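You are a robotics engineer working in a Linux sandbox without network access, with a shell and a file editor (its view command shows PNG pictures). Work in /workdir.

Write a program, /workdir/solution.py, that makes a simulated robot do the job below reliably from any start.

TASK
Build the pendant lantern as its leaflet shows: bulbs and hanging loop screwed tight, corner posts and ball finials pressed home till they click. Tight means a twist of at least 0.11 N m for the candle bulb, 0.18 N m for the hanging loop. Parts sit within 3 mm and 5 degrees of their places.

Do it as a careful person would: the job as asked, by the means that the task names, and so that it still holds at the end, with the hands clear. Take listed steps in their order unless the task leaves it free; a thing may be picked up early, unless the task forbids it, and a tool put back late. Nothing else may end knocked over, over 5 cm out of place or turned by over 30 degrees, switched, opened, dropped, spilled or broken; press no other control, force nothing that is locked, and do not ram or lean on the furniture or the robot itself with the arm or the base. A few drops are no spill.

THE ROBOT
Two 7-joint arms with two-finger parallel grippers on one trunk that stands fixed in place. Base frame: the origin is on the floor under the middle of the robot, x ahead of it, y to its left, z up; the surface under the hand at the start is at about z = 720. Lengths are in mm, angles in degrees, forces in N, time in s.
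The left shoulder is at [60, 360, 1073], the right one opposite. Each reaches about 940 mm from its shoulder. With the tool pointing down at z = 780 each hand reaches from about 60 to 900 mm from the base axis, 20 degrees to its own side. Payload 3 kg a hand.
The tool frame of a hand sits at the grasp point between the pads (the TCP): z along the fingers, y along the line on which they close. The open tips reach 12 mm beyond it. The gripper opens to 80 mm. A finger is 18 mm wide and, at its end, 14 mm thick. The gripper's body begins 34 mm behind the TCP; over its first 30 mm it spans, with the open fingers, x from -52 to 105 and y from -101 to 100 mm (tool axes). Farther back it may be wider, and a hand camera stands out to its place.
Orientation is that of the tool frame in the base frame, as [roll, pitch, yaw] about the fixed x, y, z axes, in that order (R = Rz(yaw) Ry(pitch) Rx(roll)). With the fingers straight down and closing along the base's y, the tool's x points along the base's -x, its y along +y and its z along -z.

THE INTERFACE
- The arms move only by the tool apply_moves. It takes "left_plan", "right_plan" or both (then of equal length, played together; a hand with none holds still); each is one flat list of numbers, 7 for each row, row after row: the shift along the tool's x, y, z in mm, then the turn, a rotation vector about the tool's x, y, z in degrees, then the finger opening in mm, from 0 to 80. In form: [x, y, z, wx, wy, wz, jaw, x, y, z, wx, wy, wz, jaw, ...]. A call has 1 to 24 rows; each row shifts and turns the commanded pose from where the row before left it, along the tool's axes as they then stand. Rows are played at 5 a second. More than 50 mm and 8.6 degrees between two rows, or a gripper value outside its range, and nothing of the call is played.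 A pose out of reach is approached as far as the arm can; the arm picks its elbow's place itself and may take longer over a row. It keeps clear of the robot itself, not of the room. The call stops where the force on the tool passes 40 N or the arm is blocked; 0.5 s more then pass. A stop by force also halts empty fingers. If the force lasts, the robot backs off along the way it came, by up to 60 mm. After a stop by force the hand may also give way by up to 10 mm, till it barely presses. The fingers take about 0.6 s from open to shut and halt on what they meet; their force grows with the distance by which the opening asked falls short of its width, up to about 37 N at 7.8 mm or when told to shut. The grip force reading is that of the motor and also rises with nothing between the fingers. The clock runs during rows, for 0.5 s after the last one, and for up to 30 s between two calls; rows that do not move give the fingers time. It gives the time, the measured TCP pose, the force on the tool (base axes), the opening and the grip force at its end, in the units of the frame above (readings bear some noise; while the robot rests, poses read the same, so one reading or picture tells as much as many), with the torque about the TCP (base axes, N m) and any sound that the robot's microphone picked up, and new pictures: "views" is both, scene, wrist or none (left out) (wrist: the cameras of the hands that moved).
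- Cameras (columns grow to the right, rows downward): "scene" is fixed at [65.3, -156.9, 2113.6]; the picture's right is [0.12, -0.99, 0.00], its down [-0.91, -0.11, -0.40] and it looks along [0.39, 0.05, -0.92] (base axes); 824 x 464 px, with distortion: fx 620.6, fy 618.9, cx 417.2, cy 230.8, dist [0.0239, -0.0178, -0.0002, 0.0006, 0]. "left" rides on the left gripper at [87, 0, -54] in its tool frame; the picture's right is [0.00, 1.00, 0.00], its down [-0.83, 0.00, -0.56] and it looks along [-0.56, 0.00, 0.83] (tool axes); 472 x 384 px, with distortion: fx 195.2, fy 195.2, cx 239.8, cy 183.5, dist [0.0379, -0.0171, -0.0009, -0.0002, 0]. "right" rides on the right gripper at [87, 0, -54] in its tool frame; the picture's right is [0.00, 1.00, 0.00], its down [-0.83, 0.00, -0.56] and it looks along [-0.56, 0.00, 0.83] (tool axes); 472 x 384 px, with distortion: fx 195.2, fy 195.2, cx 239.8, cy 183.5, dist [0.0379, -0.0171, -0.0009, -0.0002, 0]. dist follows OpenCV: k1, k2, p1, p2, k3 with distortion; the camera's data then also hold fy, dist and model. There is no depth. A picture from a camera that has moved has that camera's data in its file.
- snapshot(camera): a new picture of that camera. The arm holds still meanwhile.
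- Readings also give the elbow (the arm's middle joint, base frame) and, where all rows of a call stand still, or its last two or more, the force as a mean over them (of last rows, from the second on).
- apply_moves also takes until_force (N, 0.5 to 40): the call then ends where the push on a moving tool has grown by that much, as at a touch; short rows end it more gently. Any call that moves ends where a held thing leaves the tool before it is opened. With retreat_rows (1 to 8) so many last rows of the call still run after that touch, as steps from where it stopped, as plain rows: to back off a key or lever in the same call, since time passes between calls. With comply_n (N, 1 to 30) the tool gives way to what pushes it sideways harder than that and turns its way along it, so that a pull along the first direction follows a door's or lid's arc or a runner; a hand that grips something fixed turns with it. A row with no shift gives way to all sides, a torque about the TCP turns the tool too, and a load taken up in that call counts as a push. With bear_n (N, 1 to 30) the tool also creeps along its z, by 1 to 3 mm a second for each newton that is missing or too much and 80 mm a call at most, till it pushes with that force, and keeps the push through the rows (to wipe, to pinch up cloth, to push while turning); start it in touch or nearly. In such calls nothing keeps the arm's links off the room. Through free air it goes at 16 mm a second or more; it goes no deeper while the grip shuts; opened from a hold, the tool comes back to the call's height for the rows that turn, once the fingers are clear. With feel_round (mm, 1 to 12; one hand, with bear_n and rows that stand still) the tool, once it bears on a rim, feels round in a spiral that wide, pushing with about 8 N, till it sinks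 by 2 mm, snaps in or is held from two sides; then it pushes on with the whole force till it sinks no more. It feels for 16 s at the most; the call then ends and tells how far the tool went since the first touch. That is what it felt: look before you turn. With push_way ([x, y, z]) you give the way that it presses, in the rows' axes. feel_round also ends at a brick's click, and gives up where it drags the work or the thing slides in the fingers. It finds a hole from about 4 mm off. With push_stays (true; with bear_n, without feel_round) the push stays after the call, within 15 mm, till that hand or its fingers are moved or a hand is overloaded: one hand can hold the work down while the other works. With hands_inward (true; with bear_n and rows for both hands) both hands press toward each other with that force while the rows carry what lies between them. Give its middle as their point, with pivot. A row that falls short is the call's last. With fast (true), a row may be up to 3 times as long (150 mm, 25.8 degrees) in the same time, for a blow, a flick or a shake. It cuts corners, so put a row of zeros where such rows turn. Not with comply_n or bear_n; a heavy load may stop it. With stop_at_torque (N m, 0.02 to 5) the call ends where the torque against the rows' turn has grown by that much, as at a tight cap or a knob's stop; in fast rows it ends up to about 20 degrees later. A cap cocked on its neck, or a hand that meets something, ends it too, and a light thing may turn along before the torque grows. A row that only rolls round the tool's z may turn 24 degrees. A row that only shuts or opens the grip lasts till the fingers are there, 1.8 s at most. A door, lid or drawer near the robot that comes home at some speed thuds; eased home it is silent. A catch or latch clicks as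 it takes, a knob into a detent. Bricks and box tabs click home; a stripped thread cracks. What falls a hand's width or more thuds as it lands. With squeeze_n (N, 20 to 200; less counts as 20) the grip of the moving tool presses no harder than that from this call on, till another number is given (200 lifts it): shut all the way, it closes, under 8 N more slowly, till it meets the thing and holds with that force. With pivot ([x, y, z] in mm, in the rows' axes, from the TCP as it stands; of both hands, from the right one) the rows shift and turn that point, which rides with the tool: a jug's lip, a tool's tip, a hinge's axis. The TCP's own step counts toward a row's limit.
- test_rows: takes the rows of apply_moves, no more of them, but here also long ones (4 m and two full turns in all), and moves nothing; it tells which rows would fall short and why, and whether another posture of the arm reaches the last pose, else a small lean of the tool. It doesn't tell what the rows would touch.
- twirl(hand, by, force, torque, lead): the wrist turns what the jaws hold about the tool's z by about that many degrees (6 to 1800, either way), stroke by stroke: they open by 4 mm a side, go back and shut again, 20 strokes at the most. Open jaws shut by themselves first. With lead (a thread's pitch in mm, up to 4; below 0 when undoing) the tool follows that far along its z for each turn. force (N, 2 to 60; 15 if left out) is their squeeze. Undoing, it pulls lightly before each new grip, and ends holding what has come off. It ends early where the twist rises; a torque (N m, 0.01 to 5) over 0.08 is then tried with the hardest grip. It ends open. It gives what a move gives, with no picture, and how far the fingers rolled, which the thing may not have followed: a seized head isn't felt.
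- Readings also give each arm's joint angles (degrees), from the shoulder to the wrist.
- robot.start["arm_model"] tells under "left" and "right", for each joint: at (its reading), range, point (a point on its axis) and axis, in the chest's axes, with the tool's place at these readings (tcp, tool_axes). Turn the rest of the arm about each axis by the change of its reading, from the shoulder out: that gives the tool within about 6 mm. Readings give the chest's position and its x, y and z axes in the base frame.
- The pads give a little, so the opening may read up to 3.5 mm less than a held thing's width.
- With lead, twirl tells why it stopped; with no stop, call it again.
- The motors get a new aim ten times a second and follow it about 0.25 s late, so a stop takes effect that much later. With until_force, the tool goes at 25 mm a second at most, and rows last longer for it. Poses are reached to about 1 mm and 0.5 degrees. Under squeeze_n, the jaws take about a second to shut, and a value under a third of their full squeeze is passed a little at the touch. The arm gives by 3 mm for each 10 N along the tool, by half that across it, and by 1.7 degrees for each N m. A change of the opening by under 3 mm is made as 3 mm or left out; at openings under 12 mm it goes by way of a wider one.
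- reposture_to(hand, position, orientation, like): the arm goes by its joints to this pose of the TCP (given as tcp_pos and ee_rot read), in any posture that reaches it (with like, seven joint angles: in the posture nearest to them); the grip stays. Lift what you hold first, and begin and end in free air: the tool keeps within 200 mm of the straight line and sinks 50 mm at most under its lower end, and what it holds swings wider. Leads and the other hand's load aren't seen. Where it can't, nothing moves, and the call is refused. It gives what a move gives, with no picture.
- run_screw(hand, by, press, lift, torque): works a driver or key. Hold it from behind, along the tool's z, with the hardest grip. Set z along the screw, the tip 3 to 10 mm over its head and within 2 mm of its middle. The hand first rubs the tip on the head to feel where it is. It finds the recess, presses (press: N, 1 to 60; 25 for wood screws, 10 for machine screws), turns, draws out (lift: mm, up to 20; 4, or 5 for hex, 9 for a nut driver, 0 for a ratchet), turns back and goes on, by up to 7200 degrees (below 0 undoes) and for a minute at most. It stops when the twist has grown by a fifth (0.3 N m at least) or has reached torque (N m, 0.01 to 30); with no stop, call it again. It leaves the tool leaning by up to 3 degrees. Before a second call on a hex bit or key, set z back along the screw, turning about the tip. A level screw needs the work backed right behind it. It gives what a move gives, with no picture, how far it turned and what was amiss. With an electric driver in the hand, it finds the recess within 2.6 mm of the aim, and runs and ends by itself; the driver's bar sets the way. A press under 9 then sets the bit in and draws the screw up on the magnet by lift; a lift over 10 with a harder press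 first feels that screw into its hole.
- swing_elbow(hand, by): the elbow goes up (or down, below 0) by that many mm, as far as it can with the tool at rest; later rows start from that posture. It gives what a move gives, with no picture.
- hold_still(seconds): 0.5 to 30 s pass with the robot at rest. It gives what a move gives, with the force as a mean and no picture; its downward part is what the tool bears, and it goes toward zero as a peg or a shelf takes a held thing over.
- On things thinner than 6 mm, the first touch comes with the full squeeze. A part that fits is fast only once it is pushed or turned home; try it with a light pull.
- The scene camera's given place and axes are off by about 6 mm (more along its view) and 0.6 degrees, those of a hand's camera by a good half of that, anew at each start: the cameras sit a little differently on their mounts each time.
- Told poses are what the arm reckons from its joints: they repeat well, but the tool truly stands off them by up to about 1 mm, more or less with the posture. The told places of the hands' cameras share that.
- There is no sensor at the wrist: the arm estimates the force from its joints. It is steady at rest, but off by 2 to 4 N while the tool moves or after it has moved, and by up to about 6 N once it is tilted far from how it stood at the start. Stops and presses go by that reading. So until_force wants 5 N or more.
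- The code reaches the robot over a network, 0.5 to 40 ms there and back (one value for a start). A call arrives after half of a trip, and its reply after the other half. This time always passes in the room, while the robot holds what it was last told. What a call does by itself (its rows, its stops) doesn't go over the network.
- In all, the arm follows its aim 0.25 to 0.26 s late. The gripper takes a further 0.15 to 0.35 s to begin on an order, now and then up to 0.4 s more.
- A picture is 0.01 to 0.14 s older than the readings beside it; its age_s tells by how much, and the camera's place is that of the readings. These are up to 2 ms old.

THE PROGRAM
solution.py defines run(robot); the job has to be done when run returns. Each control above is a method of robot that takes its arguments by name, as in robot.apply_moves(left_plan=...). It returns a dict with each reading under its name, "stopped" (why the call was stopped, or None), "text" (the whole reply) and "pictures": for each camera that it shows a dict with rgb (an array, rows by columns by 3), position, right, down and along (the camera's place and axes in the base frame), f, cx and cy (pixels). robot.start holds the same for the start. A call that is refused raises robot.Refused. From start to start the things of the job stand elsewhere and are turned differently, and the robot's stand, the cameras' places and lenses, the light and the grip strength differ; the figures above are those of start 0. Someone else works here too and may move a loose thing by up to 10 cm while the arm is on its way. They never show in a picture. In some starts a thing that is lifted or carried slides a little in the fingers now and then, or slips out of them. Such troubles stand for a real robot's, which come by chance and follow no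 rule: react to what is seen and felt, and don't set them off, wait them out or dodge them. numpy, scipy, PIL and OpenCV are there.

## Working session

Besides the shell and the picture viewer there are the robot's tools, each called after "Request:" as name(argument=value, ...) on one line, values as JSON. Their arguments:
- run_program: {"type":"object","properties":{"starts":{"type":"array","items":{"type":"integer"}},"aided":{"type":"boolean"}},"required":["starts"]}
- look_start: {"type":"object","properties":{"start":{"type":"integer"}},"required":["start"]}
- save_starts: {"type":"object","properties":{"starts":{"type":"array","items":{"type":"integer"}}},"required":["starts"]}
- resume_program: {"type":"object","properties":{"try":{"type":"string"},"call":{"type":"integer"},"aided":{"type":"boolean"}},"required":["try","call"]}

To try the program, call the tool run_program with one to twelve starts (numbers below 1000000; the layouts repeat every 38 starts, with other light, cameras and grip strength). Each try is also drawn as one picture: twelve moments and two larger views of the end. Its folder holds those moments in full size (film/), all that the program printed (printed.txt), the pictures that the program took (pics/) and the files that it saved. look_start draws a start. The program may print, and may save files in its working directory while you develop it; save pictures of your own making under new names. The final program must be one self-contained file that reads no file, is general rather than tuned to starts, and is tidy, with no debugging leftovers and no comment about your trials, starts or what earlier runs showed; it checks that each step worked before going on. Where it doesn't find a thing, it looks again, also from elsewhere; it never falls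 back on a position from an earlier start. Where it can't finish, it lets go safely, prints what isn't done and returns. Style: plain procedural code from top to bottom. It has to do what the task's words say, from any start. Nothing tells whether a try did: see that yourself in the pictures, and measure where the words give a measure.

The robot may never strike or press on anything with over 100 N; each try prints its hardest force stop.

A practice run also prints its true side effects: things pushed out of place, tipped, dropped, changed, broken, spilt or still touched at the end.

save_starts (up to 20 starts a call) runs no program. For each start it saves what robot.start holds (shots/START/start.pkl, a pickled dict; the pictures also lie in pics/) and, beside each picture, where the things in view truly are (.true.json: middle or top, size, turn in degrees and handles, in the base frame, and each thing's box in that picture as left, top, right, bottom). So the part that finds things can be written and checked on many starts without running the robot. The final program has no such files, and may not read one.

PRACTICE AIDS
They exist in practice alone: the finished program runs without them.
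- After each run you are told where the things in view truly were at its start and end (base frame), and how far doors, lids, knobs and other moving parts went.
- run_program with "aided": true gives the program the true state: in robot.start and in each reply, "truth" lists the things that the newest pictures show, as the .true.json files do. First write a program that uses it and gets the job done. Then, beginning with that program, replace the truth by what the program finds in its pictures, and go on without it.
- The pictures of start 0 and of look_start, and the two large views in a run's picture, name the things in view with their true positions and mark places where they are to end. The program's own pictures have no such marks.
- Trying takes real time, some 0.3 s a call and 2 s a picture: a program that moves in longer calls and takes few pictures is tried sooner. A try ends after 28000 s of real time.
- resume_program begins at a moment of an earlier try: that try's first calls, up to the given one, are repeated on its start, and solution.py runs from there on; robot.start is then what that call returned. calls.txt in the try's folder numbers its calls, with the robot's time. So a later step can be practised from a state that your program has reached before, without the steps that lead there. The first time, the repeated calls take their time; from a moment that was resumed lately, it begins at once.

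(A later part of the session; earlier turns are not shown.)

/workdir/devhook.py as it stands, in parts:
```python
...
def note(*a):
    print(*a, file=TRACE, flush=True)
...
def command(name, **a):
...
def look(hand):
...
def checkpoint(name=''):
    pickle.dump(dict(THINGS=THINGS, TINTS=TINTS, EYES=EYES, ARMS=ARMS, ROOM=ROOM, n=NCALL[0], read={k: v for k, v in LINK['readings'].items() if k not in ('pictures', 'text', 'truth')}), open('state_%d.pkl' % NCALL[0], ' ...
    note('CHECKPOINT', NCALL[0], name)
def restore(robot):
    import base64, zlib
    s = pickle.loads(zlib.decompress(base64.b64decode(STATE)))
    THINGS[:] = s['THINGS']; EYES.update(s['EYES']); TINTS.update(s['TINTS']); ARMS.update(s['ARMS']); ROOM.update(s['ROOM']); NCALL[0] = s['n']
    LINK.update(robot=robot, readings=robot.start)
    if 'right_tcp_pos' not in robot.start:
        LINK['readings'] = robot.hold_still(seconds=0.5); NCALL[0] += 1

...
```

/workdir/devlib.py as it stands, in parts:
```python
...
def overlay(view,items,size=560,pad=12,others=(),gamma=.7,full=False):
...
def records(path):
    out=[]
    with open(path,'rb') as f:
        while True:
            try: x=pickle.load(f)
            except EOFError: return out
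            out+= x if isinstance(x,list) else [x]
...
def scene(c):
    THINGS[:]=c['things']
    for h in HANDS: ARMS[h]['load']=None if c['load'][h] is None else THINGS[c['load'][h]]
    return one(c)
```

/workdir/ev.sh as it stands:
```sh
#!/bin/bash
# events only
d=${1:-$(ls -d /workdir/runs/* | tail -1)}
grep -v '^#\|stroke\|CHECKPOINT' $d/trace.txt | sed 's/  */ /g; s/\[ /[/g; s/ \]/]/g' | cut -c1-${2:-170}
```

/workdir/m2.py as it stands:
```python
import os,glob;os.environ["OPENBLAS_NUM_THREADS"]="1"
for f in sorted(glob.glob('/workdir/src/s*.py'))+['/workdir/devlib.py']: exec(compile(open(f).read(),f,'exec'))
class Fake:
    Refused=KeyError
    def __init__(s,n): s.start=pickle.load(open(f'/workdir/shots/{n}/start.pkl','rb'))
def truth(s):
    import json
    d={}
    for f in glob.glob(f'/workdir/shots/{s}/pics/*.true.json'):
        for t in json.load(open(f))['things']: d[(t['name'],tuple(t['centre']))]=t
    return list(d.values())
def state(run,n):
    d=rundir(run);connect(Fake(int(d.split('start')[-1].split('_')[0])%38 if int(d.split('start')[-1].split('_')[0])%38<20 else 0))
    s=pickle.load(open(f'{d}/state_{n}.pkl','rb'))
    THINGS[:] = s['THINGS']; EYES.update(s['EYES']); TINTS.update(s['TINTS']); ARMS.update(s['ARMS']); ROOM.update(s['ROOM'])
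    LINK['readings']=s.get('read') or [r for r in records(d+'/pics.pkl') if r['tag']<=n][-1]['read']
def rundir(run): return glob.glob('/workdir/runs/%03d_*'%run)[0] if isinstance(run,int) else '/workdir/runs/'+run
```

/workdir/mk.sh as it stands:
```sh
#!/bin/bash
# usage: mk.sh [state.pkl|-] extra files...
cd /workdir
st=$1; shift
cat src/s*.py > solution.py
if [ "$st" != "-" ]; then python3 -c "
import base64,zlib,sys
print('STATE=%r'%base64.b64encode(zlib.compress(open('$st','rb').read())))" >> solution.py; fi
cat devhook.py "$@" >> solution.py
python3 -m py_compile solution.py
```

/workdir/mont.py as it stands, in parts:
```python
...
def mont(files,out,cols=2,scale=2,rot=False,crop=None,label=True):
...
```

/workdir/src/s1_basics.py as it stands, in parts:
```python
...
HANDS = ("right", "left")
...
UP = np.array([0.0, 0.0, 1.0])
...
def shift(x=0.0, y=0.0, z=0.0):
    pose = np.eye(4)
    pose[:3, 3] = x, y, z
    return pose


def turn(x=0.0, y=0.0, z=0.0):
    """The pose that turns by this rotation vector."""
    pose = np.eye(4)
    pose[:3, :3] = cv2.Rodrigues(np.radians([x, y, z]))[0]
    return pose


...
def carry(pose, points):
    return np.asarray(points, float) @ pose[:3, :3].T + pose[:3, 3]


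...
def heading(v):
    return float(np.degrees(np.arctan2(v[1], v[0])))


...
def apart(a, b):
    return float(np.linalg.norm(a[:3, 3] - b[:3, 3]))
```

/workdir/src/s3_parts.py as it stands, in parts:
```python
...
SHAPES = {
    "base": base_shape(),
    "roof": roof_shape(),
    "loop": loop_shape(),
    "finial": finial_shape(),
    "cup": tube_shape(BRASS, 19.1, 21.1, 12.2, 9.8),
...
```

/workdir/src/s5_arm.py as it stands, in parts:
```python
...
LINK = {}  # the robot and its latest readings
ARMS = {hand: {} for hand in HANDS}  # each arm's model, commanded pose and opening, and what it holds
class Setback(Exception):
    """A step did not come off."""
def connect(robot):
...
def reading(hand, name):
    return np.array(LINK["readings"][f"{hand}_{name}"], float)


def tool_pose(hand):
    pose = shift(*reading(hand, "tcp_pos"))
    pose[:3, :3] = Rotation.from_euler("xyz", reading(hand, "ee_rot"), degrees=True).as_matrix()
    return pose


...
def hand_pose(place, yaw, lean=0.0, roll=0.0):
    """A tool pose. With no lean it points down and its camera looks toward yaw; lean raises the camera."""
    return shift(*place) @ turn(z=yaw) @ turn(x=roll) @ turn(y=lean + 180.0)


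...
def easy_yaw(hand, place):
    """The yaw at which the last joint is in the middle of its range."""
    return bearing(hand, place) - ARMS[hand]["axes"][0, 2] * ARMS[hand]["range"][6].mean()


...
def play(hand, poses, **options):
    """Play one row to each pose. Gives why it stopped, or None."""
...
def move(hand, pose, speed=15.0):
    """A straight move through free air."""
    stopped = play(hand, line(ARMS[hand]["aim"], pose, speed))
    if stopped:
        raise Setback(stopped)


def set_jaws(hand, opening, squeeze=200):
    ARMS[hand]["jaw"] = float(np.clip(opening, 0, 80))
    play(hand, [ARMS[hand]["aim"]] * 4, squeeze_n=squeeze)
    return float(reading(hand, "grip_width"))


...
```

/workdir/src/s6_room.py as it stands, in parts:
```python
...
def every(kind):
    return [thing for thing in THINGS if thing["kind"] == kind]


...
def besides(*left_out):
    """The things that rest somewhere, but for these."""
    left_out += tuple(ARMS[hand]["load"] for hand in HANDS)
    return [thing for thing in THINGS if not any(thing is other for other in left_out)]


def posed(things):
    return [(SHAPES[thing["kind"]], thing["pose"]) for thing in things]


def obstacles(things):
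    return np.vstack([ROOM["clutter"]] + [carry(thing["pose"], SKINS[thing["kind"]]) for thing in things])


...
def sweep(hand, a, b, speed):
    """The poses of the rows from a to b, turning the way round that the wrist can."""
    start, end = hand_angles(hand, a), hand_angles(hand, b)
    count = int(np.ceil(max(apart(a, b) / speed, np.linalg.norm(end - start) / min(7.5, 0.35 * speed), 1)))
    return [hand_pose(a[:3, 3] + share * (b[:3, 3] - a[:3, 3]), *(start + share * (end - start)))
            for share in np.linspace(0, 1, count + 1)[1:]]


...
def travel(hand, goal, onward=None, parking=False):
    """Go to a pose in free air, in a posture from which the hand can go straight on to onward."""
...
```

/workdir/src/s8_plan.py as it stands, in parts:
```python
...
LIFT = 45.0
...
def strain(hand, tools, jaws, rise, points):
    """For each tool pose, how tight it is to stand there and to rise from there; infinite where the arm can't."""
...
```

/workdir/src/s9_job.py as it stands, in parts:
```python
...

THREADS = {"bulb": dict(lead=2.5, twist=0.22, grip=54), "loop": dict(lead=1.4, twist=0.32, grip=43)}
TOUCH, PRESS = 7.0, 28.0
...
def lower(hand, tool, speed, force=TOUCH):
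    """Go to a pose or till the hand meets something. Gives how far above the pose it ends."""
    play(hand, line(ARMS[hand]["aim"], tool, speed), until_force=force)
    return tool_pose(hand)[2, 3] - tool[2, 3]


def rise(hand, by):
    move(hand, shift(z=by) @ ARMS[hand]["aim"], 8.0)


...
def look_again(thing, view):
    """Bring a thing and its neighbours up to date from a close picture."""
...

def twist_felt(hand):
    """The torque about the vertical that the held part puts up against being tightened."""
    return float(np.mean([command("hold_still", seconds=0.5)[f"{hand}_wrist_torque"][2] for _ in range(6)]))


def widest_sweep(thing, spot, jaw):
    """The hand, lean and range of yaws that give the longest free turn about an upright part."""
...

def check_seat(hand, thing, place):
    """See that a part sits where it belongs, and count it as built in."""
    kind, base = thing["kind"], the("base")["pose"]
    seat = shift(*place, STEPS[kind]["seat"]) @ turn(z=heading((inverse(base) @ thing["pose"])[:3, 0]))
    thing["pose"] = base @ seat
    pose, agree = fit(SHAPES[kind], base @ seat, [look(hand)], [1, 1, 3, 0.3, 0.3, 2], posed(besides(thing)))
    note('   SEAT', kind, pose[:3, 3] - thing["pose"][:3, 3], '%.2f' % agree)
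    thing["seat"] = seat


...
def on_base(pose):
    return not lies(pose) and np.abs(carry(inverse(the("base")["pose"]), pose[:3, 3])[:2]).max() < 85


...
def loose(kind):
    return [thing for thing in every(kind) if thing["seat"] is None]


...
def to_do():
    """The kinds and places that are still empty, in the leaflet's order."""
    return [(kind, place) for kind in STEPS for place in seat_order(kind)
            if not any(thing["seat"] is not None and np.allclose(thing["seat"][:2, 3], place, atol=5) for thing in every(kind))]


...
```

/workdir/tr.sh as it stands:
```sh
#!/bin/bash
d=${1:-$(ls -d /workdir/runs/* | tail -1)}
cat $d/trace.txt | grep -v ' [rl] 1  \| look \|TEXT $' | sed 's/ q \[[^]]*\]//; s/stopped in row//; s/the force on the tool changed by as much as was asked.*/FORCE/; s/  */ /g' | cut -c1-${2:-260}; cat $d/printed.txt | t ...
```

View /workdir/runs/026_start6/film.png

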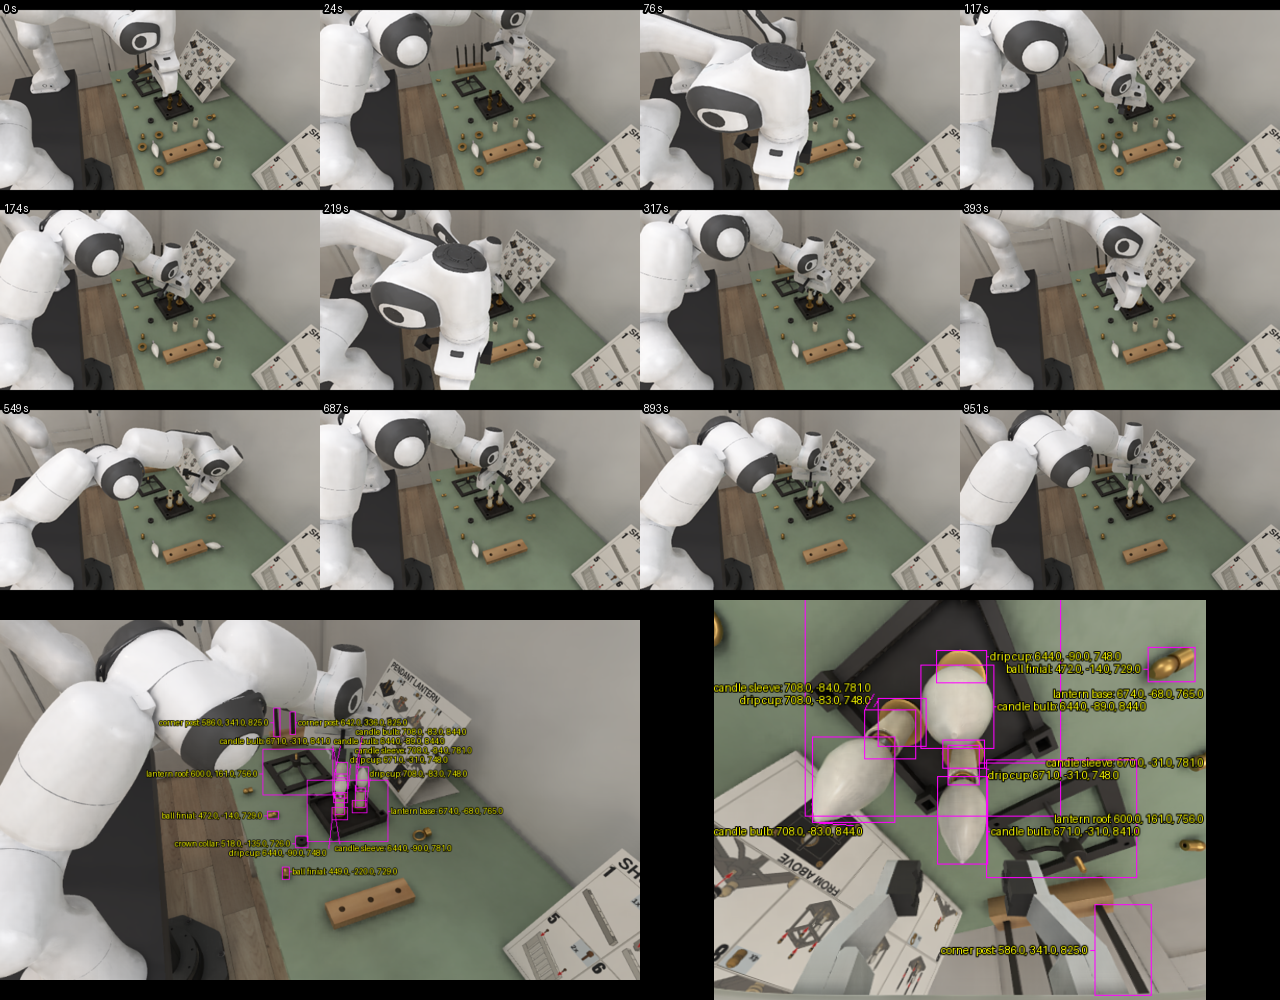

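```bash
cd /workdir && cat > exp.py <<'E'
def txt():
    t=LINK['readings']['text']
    note('   TEXT',' | '.join(l for l in t.split('\n') if not l.startswith(('left_','right_','chest','time','truth')))[:400])
def run(robot):
    restore(robot)
    kind,place=to_do()[0];h='right'
    t=next(t for t in loose(kind) if on_base(t['pose']))
    spot=carry(t['pose'],56*UP);ARMS[h]['jaw']=42
    travel(h,hand_pose(spot+45*UP,120),hand_pose(spot,120))
    look_again(t,look(h));spot=carry(t['pose'],56*UP)
    lower(h,hand_pose(spot,120),5,10)
    checkpoint('twirl')
    for by in (20,45,60,85,100,150,250,1400,1400,20,20,85,1400):
        move(h,hand_pose(ARMS[h]['aim'][:3,3],120))
        r=command('twirl',hand=h,by=by,force=15,lead=2.5,torque=0.22)
        ARMS[h].update(aim=tool_pose(h),jaw=float(reading(h,'grip_width')),rests=0)
    rise(h,45)
    check_seat(h,t,place)
E
./mk.sh runs/025_start6/state_457.pkl exp.py
```

```text
(no output)
```

Request:
resume_program(try="025_start6", call=457, aided=true)

```text
start 6: the program ran to its end; ended at 910 s after 33 calls; force stops 0; side effects: none; picture: runs/027_start6/film.png
truly, at the start (base frame, mm): lantern base middle [675.0, -68.0, 765.0], turned 5.0 degrees; drip cup middle [526.0, -241.0, 726.0], turned 144.0 degrees; candle sleeve middle [614.0, -234.0, 747.0], turned 143.0 degrees; drip cup middle [429.0, -279.0, 726.0], turned -2.0 degrees; candle sleeve middle [724.0, -244.0, 747.0], turned 50.0 degrees; drip cup middle [462.0, -414.0, 726.0], turned 103.0 degrees; candle sleeve middle [704.0, -474.0, 747.0], turned -172.0 degrees; lantern roof middle [600.0, 161.0, 756.0], turned -83.0 degrees; crown collar middle [518.0, -135.0, 726.0], turned -61.0 degrees; candle bulb middle [744.0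, -394.0, 736.0], turned 61.0 degrees; candle bulb middle [759.0, -337.0, 736.0], turned 166.0 degrees; candle bulb middle [480.0, -313.0, 736.0], turned -169.0 degrees; corner post middle [586.0, 341.0, 825.0], turned -95.0 degrees; ball finial middle [472.0, -14.0, 729.0], turned 101.0 degrees; corner post middle [642.0, 336.0, 825.0], turned -95.0 degrees; ball finial middle [449.0, -220.0, 729.0], turned 176.0 degrees
truly, at the end (base frame, mm): lantern base middle [675.0, -68.0, 765.0], turned 5.0 degrees; drip cup middle [708.0, -83.0, 748.0], turned 150.0 degrees; candle sleeve middle [671.0, -31.0, 781.0], turned 147.0 degrees; drip cup middle [671.0, -31.0, 748.0], turned -11.0 degrees; candle sleeve middle [644.0, -90.0, 781.0], turned 50.0 degrees; drip cup middle [644.0, -90.0, 748.0], turned 108.0 degrees; candle sleeve middle [708.0, -84.0, 781.0], turned -166.0 degrees; lantern roof middle [600.0, 161.0, 756.0], turned -83.0 degrees; crown collar middle [518.0, -135.0, 726.0], turned -61.0 degrees; candle bulb middle [644.0, -89.0, 844.0], turned 173.0 degrees; candle bulb middle [708.0, -84.0, 844.0], turned -171.0 degrees; candle bulb middle [671.0, -31.0, 837.0], turned 166.0 degrees; corner post middle [586.0, 341.0, 825.0], turned -95.0 degrees; ball finial middle [472.0, -14.0, 729.0], turned 101.0 degrees; corner post middle [642.0, 336.0, 825.0], turned -95.0 degrees; ball finial middle [449.0, -220.0, 729.0], turned 176.0 degrees
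```

```bash
cd /workdir && ./tr.sh | grep 'twirl\|SEAT\|fit' | sed "s/'force': 15, 'lead': 2.5, 'torque': 0.22//"
```

```text
 fit bulb look_again moved [-0.5 1. 0. ] [-0. 0. -0.] agree 0.97 ERR [-0.6 1.3 1. ] tilt 0.0/0.0
CHECKPOINT 461 twirl
#463 t736 r twirl {'by': 20, } [670.8 -30.9 858.5] [100. 0.2 -0.1] F [-1.2 -0.5 0.4] w 47.7 0.0 {'fingers rolled': 20.0, 'strokes': 1}
#465 t743 r twirl {'by': 45, } [671.3 -30.6 857.8] [75.1 -0.2 0.1] F [-0.4 -0.5 0.6] w 45.1 0.1 {'fingers rolled': 45.0, 'strokes': 1}
#467 t752 r twirl {'by': 60, } [672.6 -30.3 857.2] [60. 0.1 -0.1] F [-1.9 0. 1.1] w 46.0 0.1 {'fingers rolled': 60.0, 'strokes': 1}
#469 t761 r twirl {'by': 85, } [672.4 -30.7 857.4] [34.9 -0. 0.1] F [-1.5 0.1 0.8] w 46.0 0.1 {'fingers rolled': 85.0, 'strokes': 2}
#471 t772 r twirl {'by': 100, } [672.5 -31.6 856.8] [19.9 -0. 0.2] F [-0.4 -0.4 1.5] w 47.2 0.1 {'fingers rolled': 100.0, 'strokes': 2}
#473 t783 r twirl {'by': 150, } [671.3 -31.5 855.9] [-29.9 -0. -0. ] F [-1.7 -0.8 0.2] w 46.0 0.0 {'fingers rolled': 150.0, 'strokes': 2}
#475 t807 r twirl {'by': 250, } [671.5 -31.8 854.5] [49.8 0.2 -0.1] F [-1.8 0.5 0.6] w 47.0 0.1 {'fingers rolled': 250.0, 'strokes': 3}
#477 t838 r twirl {'by': 1400, } [671.5 -31.5 852.5] [-24.1 -0.3 0.1] F [-1.5 0.5 0.1] w 47.5 0.1 the twist at the wrist rose to the torque asked for {'fingers rolled': 353.0, 'strokes': 4}
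#479 t854 r twirl {'by': 1400, } [671.7 -31.4 852.7] [114.8 -0.1 -0. ] F [ 0.2 -0.8 0.9] w 47.5 0.1 the twist at the wrist rose to the torque asked for {'fingers rolled': 2.0, 'strokes': 2}
#481 t867 r twirl {'by': 20, } [671.2 -30.6 853.2] [112.3 -0.1 -0.3] F [-0.8 -1.3 1. ] w 47.2 0.0 the twist at the wrist rose to the torque asked for {'fingers rolled': 2.0, 'strokes': 2}
#483 t881 r twirl {'by': 20, } [671.2 -30.6 853.4] [114.5 -0. -0.2] F [-0.8 -0.6 0.5] w 47.5 0.1 the twist at the wrist rose to the torque asked for {'fingers rolled': 1.0, 'strokes': 2}
#485 t894 r twirl {'by': 85, } [671.4 -30.6 853.7] [113.3 -0. -0.1] F [-0.8 -0.3 0.2] w 47.2 0.0 the twist at the wrist rose to the torque asked for {'fingers rolled': 2.0, 'strokes': 2}
#487 t907 r twirl {'by': 1400, } [671.3 -30.2 853.8] [112.6 -0.1 -0.3] F [-0.9 0.9 0.7] w 47.0 0.1 the twist at the wrist rose to the torque asked for {'fingers rolled': 2.0, 'strokes': 2}
 fit bulb check_seat moved [ 0. -0.1 1.1] [ 0. 0.1 -0. ] agree 0.95 ERR [ 0.7 -0.2 2.1] tilt 0.1/0.0
 SEAT bulb [-0.1 -0.1 1.1] 0.95
```

```bash
cd /workdir && python3 - <<'E'
import re
s=open('src/s9_job.py').read()
a=s.index('def twist_felt(hand):');b=s.index('def check_seat(')
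new='''def widest_sweep(thing, spot):
    """The hand and the range of yaws that give the longest free turn about an upright part."""
    points, found = obstacles(besides(thing)), []
    for hand in HANDS:
        yaws = easy_yaw(hand, spot) + np.arange(-150, 151, 10)
        costs = strain(hand, [hand_pose(spot - 7 * UP, yaw) for yaw in yaws], [TWIRL_JAW] * len(yaws), LIFT, points)
        found += [(min(yaws[j] - yaws[i], THREADS[thing["kind"]]["sweep"]) - 4 * costs[i:j + 1].max(), hand, yaws[i], yaws[j])
                  for i, j in itertools.combinations(range(len(yaws)), 2)]
    if max(found)[0] == -np.inf:
        raise Setback(f"no hand has room to turn the {thing['kind']}")
    return max(found)[1:]


def screw_tight(thing):
    """Turn a part that stands on its thread, stroke by stroke, till it has twice borne the full twist."""
    kind, thread = thing["kind"], THREADS[thing["kind"]]
    spot = carry(thing["pose"], thread["grip"] * UP)
    hand, least, most = widest_sweep(thing, spot)
    arm = ARMS[hand]
    arm["jaw"] = TWIRL_JAW
    travel(hand, hand_pose(spot + LIFT * UP, most), hand_pose(spot, most))
    look_again(thing, look(hand))
    spot = carry(thing["pose"], thread["grip"] * UP)
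    if lower(hand, hand_pose(spot, most), 5.0, 10.0) > 4:
        raise Setback(f"the hand met something on its way to the {kind}")
    turned, held = 0.0, 0
    while held < 2:
        first = most if kind == "bulb" else most + 5 - (most + 5 - heading(thing["pose"][:3, 0])) % 180
        play(hand, sweep(hand, arm["aim"], hand_pose(spot, first), 25.0))
        reply = command("twirl", hand=hand, by=float(np.clip(first - least, 20, 178)), force=15, lead=thread["lead"],
                        torque=thread["twist"])
        arm.update(aim=tool_pose(hand), rests=0)
        set_jaws(hand, TWIRL_JAW)
        rolled = reply["fingers rolled"]
        turned, sunk = turned + max(rolled, 90), rolled * thread["lead"] / 360
        spot, thing["pose"] = spot - sunk * UP, thing["pose"] @ shift(z=-sunk) @ turn(z=-rolled)
        held = held + 1 if "rose to the torque" in (reply["stopped"] or "") else 0
        if turned * thread["lead"] / 360 > 20:
            raise Setback(f"the {kind} does not come tight")
    rise(hand, LIFT)
    return hand


'''
s=s[:a]+new+s[b:]
s=s.replace('''THREADS = {"bulb": dict(lead=2.5, twist=0.22, grip=54), "loop": dict(lead=1.4, twist=0.32, grip=43)}''','''THREADS = {"bulb": dict(lead=2.5, twist=0.22, grip=56, sweep=180), "loop": dict(lead=1.5, twist=0.3, grip=43, sweep=270)}
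TWIRL_JAW = 48.0''')
open('src/s9_job.py','w').write(s)
E
./mk.sh runs/025_start6/state_344.pkl
```

```text
(no output)
```

Request:
resume_program(try="025_start6", call=344, aided=true)

```text
start 6: the program ran to its end; ended at 1413 s after 387 calls; force stops 1, the hardest at 42 N; side effects: ln post3 is still touched; picture: runs/028_start6/film.png
truly, at the start (base frame, mm): lantern base middle [675.0, -68.0, 765.0], turned 5.0 degrees; drip cup middle [526.0, -241.0, 726.0], turned 144.0 degrees; candle sleeve middle [614.0, -234.0, 747.0], turned 143.0 degrees; drip cup middle [429.0, -279.0, 726.0], turned -2.0 degrees; candle sleeve middle [724.0, -244.0, 747.0], turned 50.0 degrees; drip cup middle [462.0, -414.0, 726.0], turned 103.0 degrees; candle sleeve middle [704.0, -474.0, 747.0], turned -172.0 degrees; lantern roof middle [600.0, 161.0, 756.0], turned -83.0 degrees; crown collar middle [518.0, -135.0, 726.0], turned -61.0 degrees; candle bulb middle [744.0, -394.0, 736.0], turned 61.0 degrees; candle bulb middle [759.0, -337.0, 736.0], turned 166.0 degrees; candle bulb middle [480.0, -313.0, 736.0], turned -169.0 degrees; corner post middle [586.0, 341.0, 825.0], turned -95.0 degrees; ball finial middle [472.0, -14.0, 729.0], turned 101.0 degrees; corner post middle [642.0, 336.0, 825.0], turned -95.0 degrees; ball finial middle [449.0, -220.0, 729.0], turned 176.0 degrees
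truly, at the end (base frame, mm): lantern base middle [675.0, -69.0, 765.0], turned 5.0 degrees; drip cup middle [708.0, -84.0, 748.0], turned 150.0 degrees; candle sleeve middle [671.0, -32.0, 781.0], turned 147.0 degrees; drip cup middle [672.0, -32.0, 748.0], turned -11.0 degrees; candle sleeve middle [645.0, -90.0, 781.0], turned 50.0 degrees; drip cup middle [644.0, -90.0, 748.0], turned 108.0 degrees; candle sleeve middle [708.0, -85.0, 781.0], turned -166.0 degrees; crown collar middle [518.0, -135.0, 726.0], turned -61.0 degrees; candle bulb middle [645.0, -90.0, 837.0], turned -87.0 degrees; candle bulb middle [708.0, -84.0, 837.0], turned -72.0 degrees; candle bulb middle [672.0, -32.0, 837.0], turned 165.0 degrees; corner post middle [754.0, -135.0, 826.0], turned -85.0 degrees; ball finial middle [472.0, -14.0, 729.0], turned 101.0 degrees; corner post middle [541.0, -192.0, 742.0], turned 5.0 degrees; ball finial middle [449.0, -220.0, 729.0], turned 176.0 degrees; corner post middle [741.0, 10.0, 826.0], turned -85.0 degrees
Setback: the post did not click.
Setback: the post does not go onto its place.
Setback: something is in the way of setting a part down.
Setback: something is in the way of setting a part down.
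```

```bash
cd /workdir; ./ev.sh | grep -v 'fit '; grep CHECKP $(ls -d runs/* | tail -1)/trace.txt | tr '\n' ' '
```

```text
PLAN bulb right [769.8 -298.1 735.9] tilt 90.5 dir -103 yaw -13.5 pick [76.5 -0.5 -0.] to [708.6 -83.5 802.5] [-85.1 90. -0.]
 SEAT bulb [0.4 -0.4 0.9] 0.86
PLAN bulb right [781. -413.6 735.8] tilt 90.4 dir 152 yaw -118.0 pick [-28. -0.4 0.] to [644.8 -89.3 802.5] [-99.8 90. 0.]
 SEAT bulb [0.5 -0.8 1.5] 0.90
PLAN bulb right [484.6 -273.2 740.3] tilt 96.9 dir -96 yaw -5.6 pick [84.4 -21.9 -0.] to [671.7 -31.1 802.5] [140.2 75. 0.]
 SEAT bulb [0.3 -0.8 1.1] 0.90
PLAN post left [587. 340.1 728.] tilt 0.2 dir 105 yaw -3.8 pick [-183.8 25.1 0.2] to [754.3 -134.1 730.] [-174.8 25. -0.]
 SEAT post [0.1 -0.2 -0.5] 0.67
PLAN post left [699. 331.3 728.] tilt 0.2 dir -138 yaw -7.8 pick [-7.8 -0.1 0.1] to [741.2 11.3 730.] [5.2 -0. -0.]
 SEAT post [0.1 -0.2 -0.4] 0.88
PLAN post left [644.2 336.4 728.] tilt 0.5 dir -142 yaw -9.3 pick [-9.3 -0.3 0.4] to [608.9 -147.2 730.] [5.2 -0. -0.]
SETBACK the post did not click ['build', 'build_in']
PLAN post left [754.4 325.5 728.] tilt 0.2 dir 76 yaw -7.6 pick [-97.6 -0.2 -0.] to [608.7 -148.2 730.] [-84.9 -0. -0.]
SETBACK the post does not go onto its place ['build', 'build_in', 'bring', 'transfer', 'insert']
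SETBACK something is in the way of setting a part down ['build', 'free_hand', 'set_down']
SETBACK something is in the way of setting a part down ['build', 'free_hand', 'set_down']
CHECKPOINT 344 bulb CHECKPOINT 365 screw CHECKPOINT 398 bulb CHECKPOINT 420 screw CHECKPOINT 453 bulb CHECKPOINT 474 screw CHECKPOINT 505 post CHECKPOINT 533 post CHECKPOINT 558 post CHECKPOINT 647 surveyed CHECKPOINT 647 post 
```

```bash
cd /workdir && ls -l --time-style=full-iso runs/028_start6/state_* | awk '{print $7,$9}' | cut -c1-8,19-; ls -ld --time-style=full-iso runs/02[2-8]*/solution.py runs/02[2-8]*/film.png | awk '{print $7,$9}' | cut -c1-8,19- | tr '\n' ' '; echo; awk '/CHECKPOINT 558/,/SETBACK/' runs/028_start6/trace.txt | sed 's/ q \[[^]]*\]//; s/stopped in row//; s/the force on the tool changed by as much as was asked.*pose/FORCE/; s/  */ /g' | cut -c1-230
```

```text
12:22:00 runs/028_start6/state_344.pkl
12:22:46 runs/028_start6/state_365.pkl
12:25:08 runs/028_start6/state_398.pkl
12:25:44 runs/028_start6/state_420.pkl
12:27:59 runs/028_start6/state_453.pkl
12:29:05 runs/028_start6/state_474.pkl
12:30:57 runs/028_start6/state_505.pkl
12:31:52 runs/028_start6/state_533.pkl
12:32:23 runs/028_start6/state_558.pkl
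12:34:02 runs/028_start6/state_647.pkl
00:00:00 runs/022_start2/film.png 10:22:28 runs/022_start2/solution.py 00:00:00 runs/023_start0/film.png 10:24:38 runs/023_start0/solution.py 00:00:00 runs/023_start1/film.png 10:24:50 runs/023_start1/solution.py 00:00:00 runs/023_start10/film.png 10:24:38 runs/023_start10/solution.py 00:00:00 runs/023_start3/film.png 10:25:01 runs/023_start3/solution.py 00:00:00 runs/023_start4/film.png 10:24:38 runs/023_start4/solution.py 00:00:00 runs/023_start5/film.png 10:24:51 runs/023_start5/solution.py 00:00:00 runs/023_start6/film.png 10:24:50 runs/023_start6/solution.py 00:00:00 runs/023_start7/film.png 10:24:51 runs/023_start7/solution.py 00:00:00 runs/023_start8/film.png 10:25:02 runs/023_start8/solution.py 00:00:00 runs/023_start9/film.png 10:24:38 runs/023_start9/solution.py 00:00:00 runs/024_start6/film.png 11:20:21 runs/024_start6/solution.py 00:00:00 runs/025_start6/film.png 11:22:33 runs/025_start6/solution.py 00:00:00 runs/026_start6/film.png 11:51:56 runs/026_start6/solution.py 00:00:00 runs/027_start6/film.png 12:10:15 runs/027_start6/solution.py 00:00:00 runs/028_start6/film.png 12:15:15 runs/028_start6/solution.py 
CHECKPOINT 558 post
PLAN post left [644.2 336.4 728. ] tilt 0.5 dir -142 yaw -9.3 pick [-9.3 -0.3 0.4] to [ 608.9 -147.2 730. ] [ 5.2 -0. -0. ]
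#559 t1185 l 15 [641.7 335.9 938.7] [-8.7 -0.2 -0. ] F [1. 0. 0.3] w 29.0 0.1 
#560 t1186 l 1 [641.8 335.8 938.6] [-9.2 -0.2 0. ] F [ 0.8 0.5 -0.2] w 29.0 0.0 
#561 look 28 ['bring', 'transfer', 'take']
 fit post look_again moved [ 1.5 -0.3 0. ] [-0.3 0.4 2.7] agree 0.91 ERR [3. 0.6 0.3] tilt 0.1/0.0
#562 t1187 l 4 {'squeeze_n': 200} [641.8 335.8 938.6] [-9.2 -0.2 0. ] F [ 0.7 0.5 -0.1] w 29.0 0.1 
#563 t1188 l 1 [644.2 335.1 931.1] [-6.3 0.3 0.2] F [ 0.3 -0.1 0.6] w 29.0 0.1 
#564 t1190 l 8 {'until_force': 10.0} [644.5 335.3 893.7] [-6.4 0.3 0.2] F [0.8 1. 0.9] w 29.0 0.0 
#565 t1192 l 4 {'squeeze_n': 200} [644.5 335.3 893.8] [-6.4 0.3 0.2] F [0.8 1.1 1.1] w 12.0 28.0 
#566 t1194 l 6 [644. 335.6 938.6] [-6.4 0.3 0.1] F [ 0. -0.3 -0.1] w 12.0 27.9 
#567 t1194 l 1 [644. 335.5 938.7] [-6.4 0.3 0.1] F [-0.2 -0.4 0. ] w 12.0 28.3 
#568 look 29 ['build_in', 'bring', 'transfer']
 fit post check_load moved [0. 0. 0.] [ 0.3 0.1 -0. ] agree 0.91 ERR [ 2.2 0.6 -0.8] tilt 0.5/0.0
 fit post check_load moved [ 1.1 -0.1 1. ] [ 0.3 -0.5 -0. ] agree 0.92 ERR [3.3 0.5 0.2] tilt 0.4/0.0
#569 t1200 l 24 [553. -38.4 964.3] [ 3.3 0.1 -0.3] F [-0.2 0.7 -0.1] w 12.0 28.1 
#570 t1203 l 9 [ 609.2 -147.6 931.6] [ 5.2 -0. -0.2] F [ 0.2 -0.3 -0.6] w 12.0 27.6 
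#571 t1203 l 1 [ 609.2 -147.6 931.7] [ 5.2 -0. -0.2] F [ 0.2 -0.4 -0.5] w 12.0 28.0 
#572 look 30 ['bring', 'transfer', 'insert']
 fit post check_load moved [-0. -0. -0.] [ 0. -0. -0.] agree 0.73 ERR [ 1.7 0.2 -0.8] tilt 0.1/0.0
 fit post check_load moved [-0.9 -0.1 -0.7] [ 0. 0.4 -0. ] agree 0.74 ERR [ 0.8 0.1 -1.5] tilt 0.5/0.0
 fit base sight_mouth moved [-0.3 -0.1 0. ] [0. 0. 0.1] agree 0.84 ERR [-0.3 0.9 1. ] tilt 0.0/0.0
#573 t1205 l 3 {'until_force': 7.0} [ 608.2 -148.2 923.7] [ 5.2 0. -0.2] F [0.6 0.7 0.5] w 12.0 28.3 
#574 t1205 l 1 [ 608.2 -148.2 923.7] [ 5.2 0. -0.2] F [0.7 0.8 0.3] w 12.0 27.9 
#575 look 31 ['bring', 'transfer', 'insert']
 fit post check_load moved [-0. -0. -0.] [-0. -0. -0.] agree 0.73 ERR [ 1.7 0.6 -0.8] tilt 0.1/0.0
 fit post check_load moved [-5.1 -0.5 -0.9] [-0.1 6.9 -0. ] agree 0.86 ERR [-3.3 0.2 -1.8] tilt 6.9/0.0
 fit base sight_mouth moved [-0.2 -0. -0. ] [0.1 0.1 0.1] agree 0.91 ERR [-0.2 1. 1. ] tilt 0.1/0.0
#576 t1207 l 3 {'until_force': 7.0} [ 604.8 -147.6 919.5] [ 5.3 -6.9 -0.2] F [-0.1 2.3 -1.4] w 12.0 27.8 
#577 t1209 l 7 {'until_force': 7.0} [ 604.9 -148.6 914.8] [ 5.3 -6.9 -0.2] F [0.3 0.1 0. ] w 12.0 28.6 7 (left hand): FORCE now lies on the row's line, as far along as the tool got 
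#578 t1210 l 1 [ 604.9 -148.2 922. ] [ 5.3 -6.9 -0.2] F [-0.4 0.3 -1.1] w 12.0 28.0 
#579 t1210 l 1 [ 603.5 -147.2 919.9] [ 5.3 -6.9 -0.3] F [ 1.1 1.1 -0.1] w 12.0 28.6 
#580 t1212 l 7 {'until_force': 7.0} [ 603.6 -147.8 914.9] [ 5.3 -6.9 -0.1] F [0.3 2.2 6.4] w 12.0 28.2 
#581 t1213 l 1 [ 603.8 -147.1 917.4] [ 5.3 -6.9 -0.2] F [ 1.1 0.8 -1.4] w 12.0 27.9 
#582 t1214 l 2 [ 606.7 -146.8 920.1] [ 5.3 -6.9 -0.3] F [-0.3 0.6 0. ] w 12.0 27.6 
#583 t1216 l 7 {'until_force': 7.0} [ 606.8 -147.1 910. ] [ 5.3 -7.2 -0.1] F [ 1.7 1.2 -0.6] w 12.0 27.7 
#584 t1217 l 4 {'until_force': 7.0} [ 606.7 -147.8 901.3] [ 5.3 -6.9 -0.2] F [ 0.4 1.1 -0.9] w 12.0 27.5 4 (left hand): FORCE now lies on the row's line, as far along as the tool got 
#585 t1218 l 3 [ 606.4 -146.6 921.8] [ 5.3 -6.9 -0.3] F [ 0.8 -0.2 -0.4] w 12.0 27.5 
#586 t1220 l 2 [ 604.1 -147.8 919.9] [ 5.3 -6.9 -0.2] F [ 0.5 0.2 -0.6] w 12.0 27.7 
#587 t1221 l 7 {'until_force': 7.0} [ 603.9 -148. 910.4] [ 5.3 -7.2 -0.2] F [ 1.2 1.3 -0.5] w 12.0 28.5 
#588 t1223 l 4 {'until_force': 7.0} [ 603.9 -148.2 900.9] [ 5.3 -7. -0.2] F [0. 1.2 0.4] w 12.0 27.8 4 (left hand): FORCE now lies on the row's line, as far along as the tool got 
#589 t1224 l 3 [ 603.8 -147.4 921.9] [ 5.3 -6.9 -0.3] F [0.2 0.9 0.5] w 12.0 27.8 
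#590 t1225 l 2 [ 605.4 -145.9 920.1] [ 5.3 -6.9 -0.2] F [ 0.3 0.7 -1.3] w 12.0 27.8 
#591 t1227 l 7 {'until_force': 7.0} [ 605.5 -145.5 910.1] [ 5.3 -6.9 -0.2] F [0.9 1.4 0.1] w 12.0 28.2 
#592 t1229 l 4 {'until_force': 7.0} [ 605.8 -146. 901. ] [ 5.3 -6.9 -0.2] F [-1. 1.2 0.9] w 12.0 27.9 4 (left hand): FORCE now lies on the row's line, as far along as the tool got 
#593 t1230 l 3 [ 605.1 -145.9 922. ] [ 5.3 -6.9 -0.3] F [-1.4 -0.1 -1. ] w 12.0 27.9 
#594 t1231 l 2 [ 605.2 -148.7 920.1] [ 5.3 -6.9 -0.2] F [ 0.8 0.2 -0.9] w 12.0 28.1 
#595 t1233 l 7 {'until_force': 7.0} [ 605.3 -148.2 909.5] [ 5.3 -6.9 -0.2] F [-0.4 0.3 0.3] w 12.0 27.9 
#596 t1234 l 4 {'until_force': 7.0} [ 605.4 -148.9 901. ] [ 5.3 -7. -0.1] F [0.4 1.7 6.4] w 12.0 28.2 
#597 t1235 l 3 [ 604.7 -148.8 917.6] [ 5.3 -6.9 -0.3] F [ 0.4 0.4 -0.6] w 12.0 28.1 
#598 t1236 l 2 [ 602.8 -146.9 920.4] [ 5.3 -6.9 -0.2] F [ 0.7 -0.5 -1.6] w 12.0 28.4 
#599 t1238 l 7 {'until_force': 7.0} [ 603.1 -146.6 910.1] [ 5.3 -6.9 -0.2] F [ 0. 0.6 -0.6] w 12.0 27.7 
#600 t1240 l 4 {'until_force': 7.0} [ 602.9 -146.7 900.6] [ 5.3 -7.2 -0.2] F [-0.2 0.3 -0.3] w 12.0 28.3 4 (left hand): FORCE now lies on the row's line, as far along as the tool got 
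#601 t1243 l 23 {'until_force': 28.0} [ 602.8 -147.9 900.3] [ 5.3 -7.1 -0.1] F [-0.2 1.2 0.5] w 12.0 28.2 13 (left hand): FORCE now lies on the row's line, as far along as the tool got 
#602 t1246 l 23 {'until_force': 36.0} [ 604.2 -148.3 897.1] [ 5.3 -7.6 -0.1] F [0.6 1.2 1.6] w 12.0 28.2 16 (left hand): the force on the tool passed its limit at 42 N (the readings are from after the stop); the commanded pose is 
SETBACK the post did not click ['build', 'build_in']
```

View /workdir/runs/028_start6/film.png

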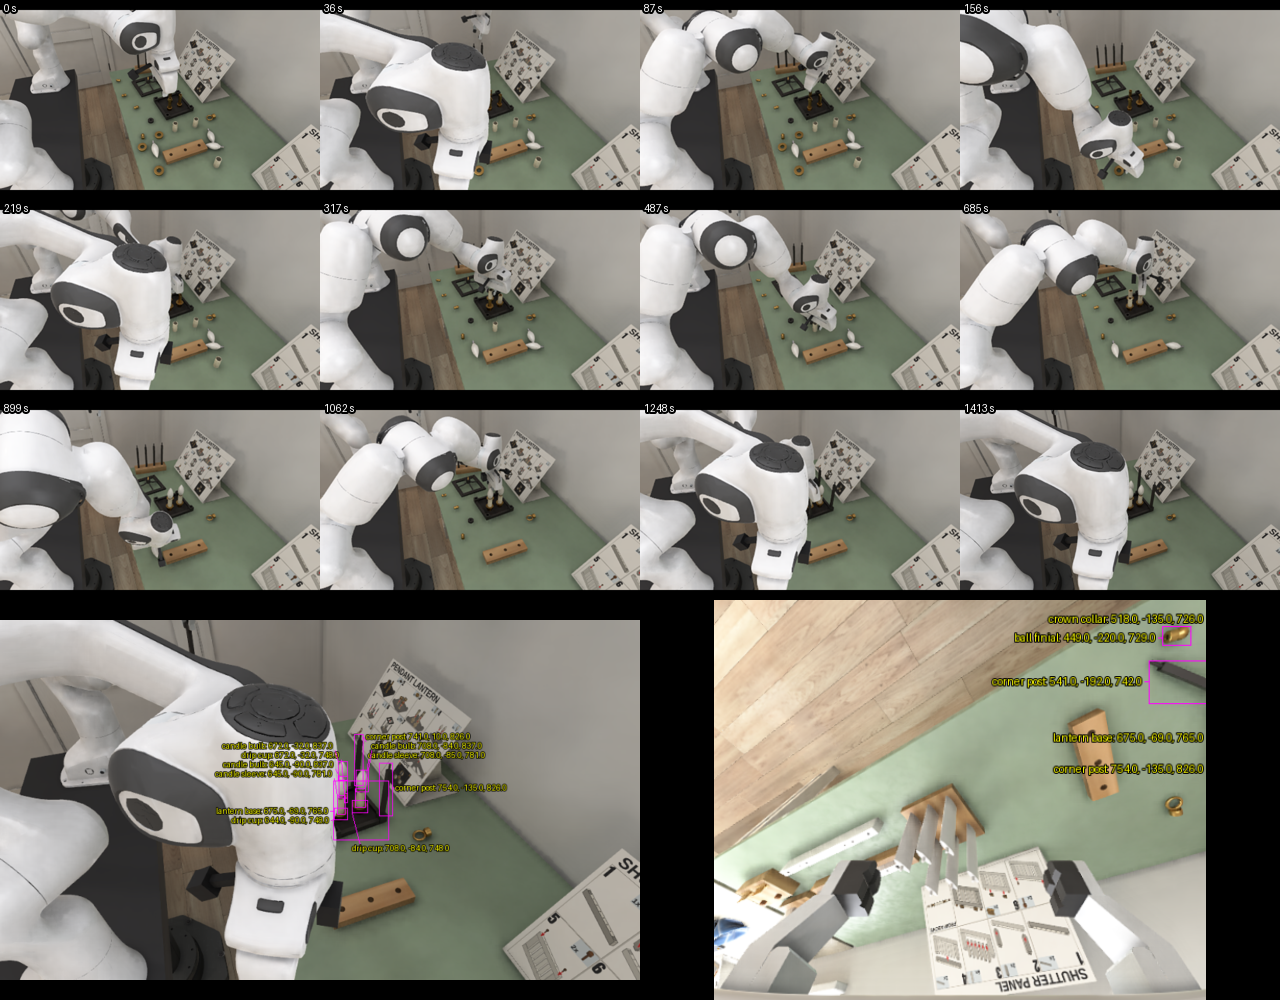

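```bash
cd /workdir && cat > t.py <<'E'
exec(open('m2.py').read())
connect(Fake(6))
R=records(rundir(28)+'/pics.pkl');ims=[]
for i in (28,29,31):
    v=scene(R[i]);t=ARMS['left']['load'] or min(every('post'),key=lambda p:apart(p['pose'],v['tool']))
    P=v['tool']@t['grip'] if ARMS['left']['load'] else t['pose']
    ims.append(overlay(v,[(SHAPES['post'],P)],others=posed(besides(t)),size=480))
mont(ims,'v/a.png',cols=3,scale=1)
E
python3 t.py
```

```text
(no output)
```

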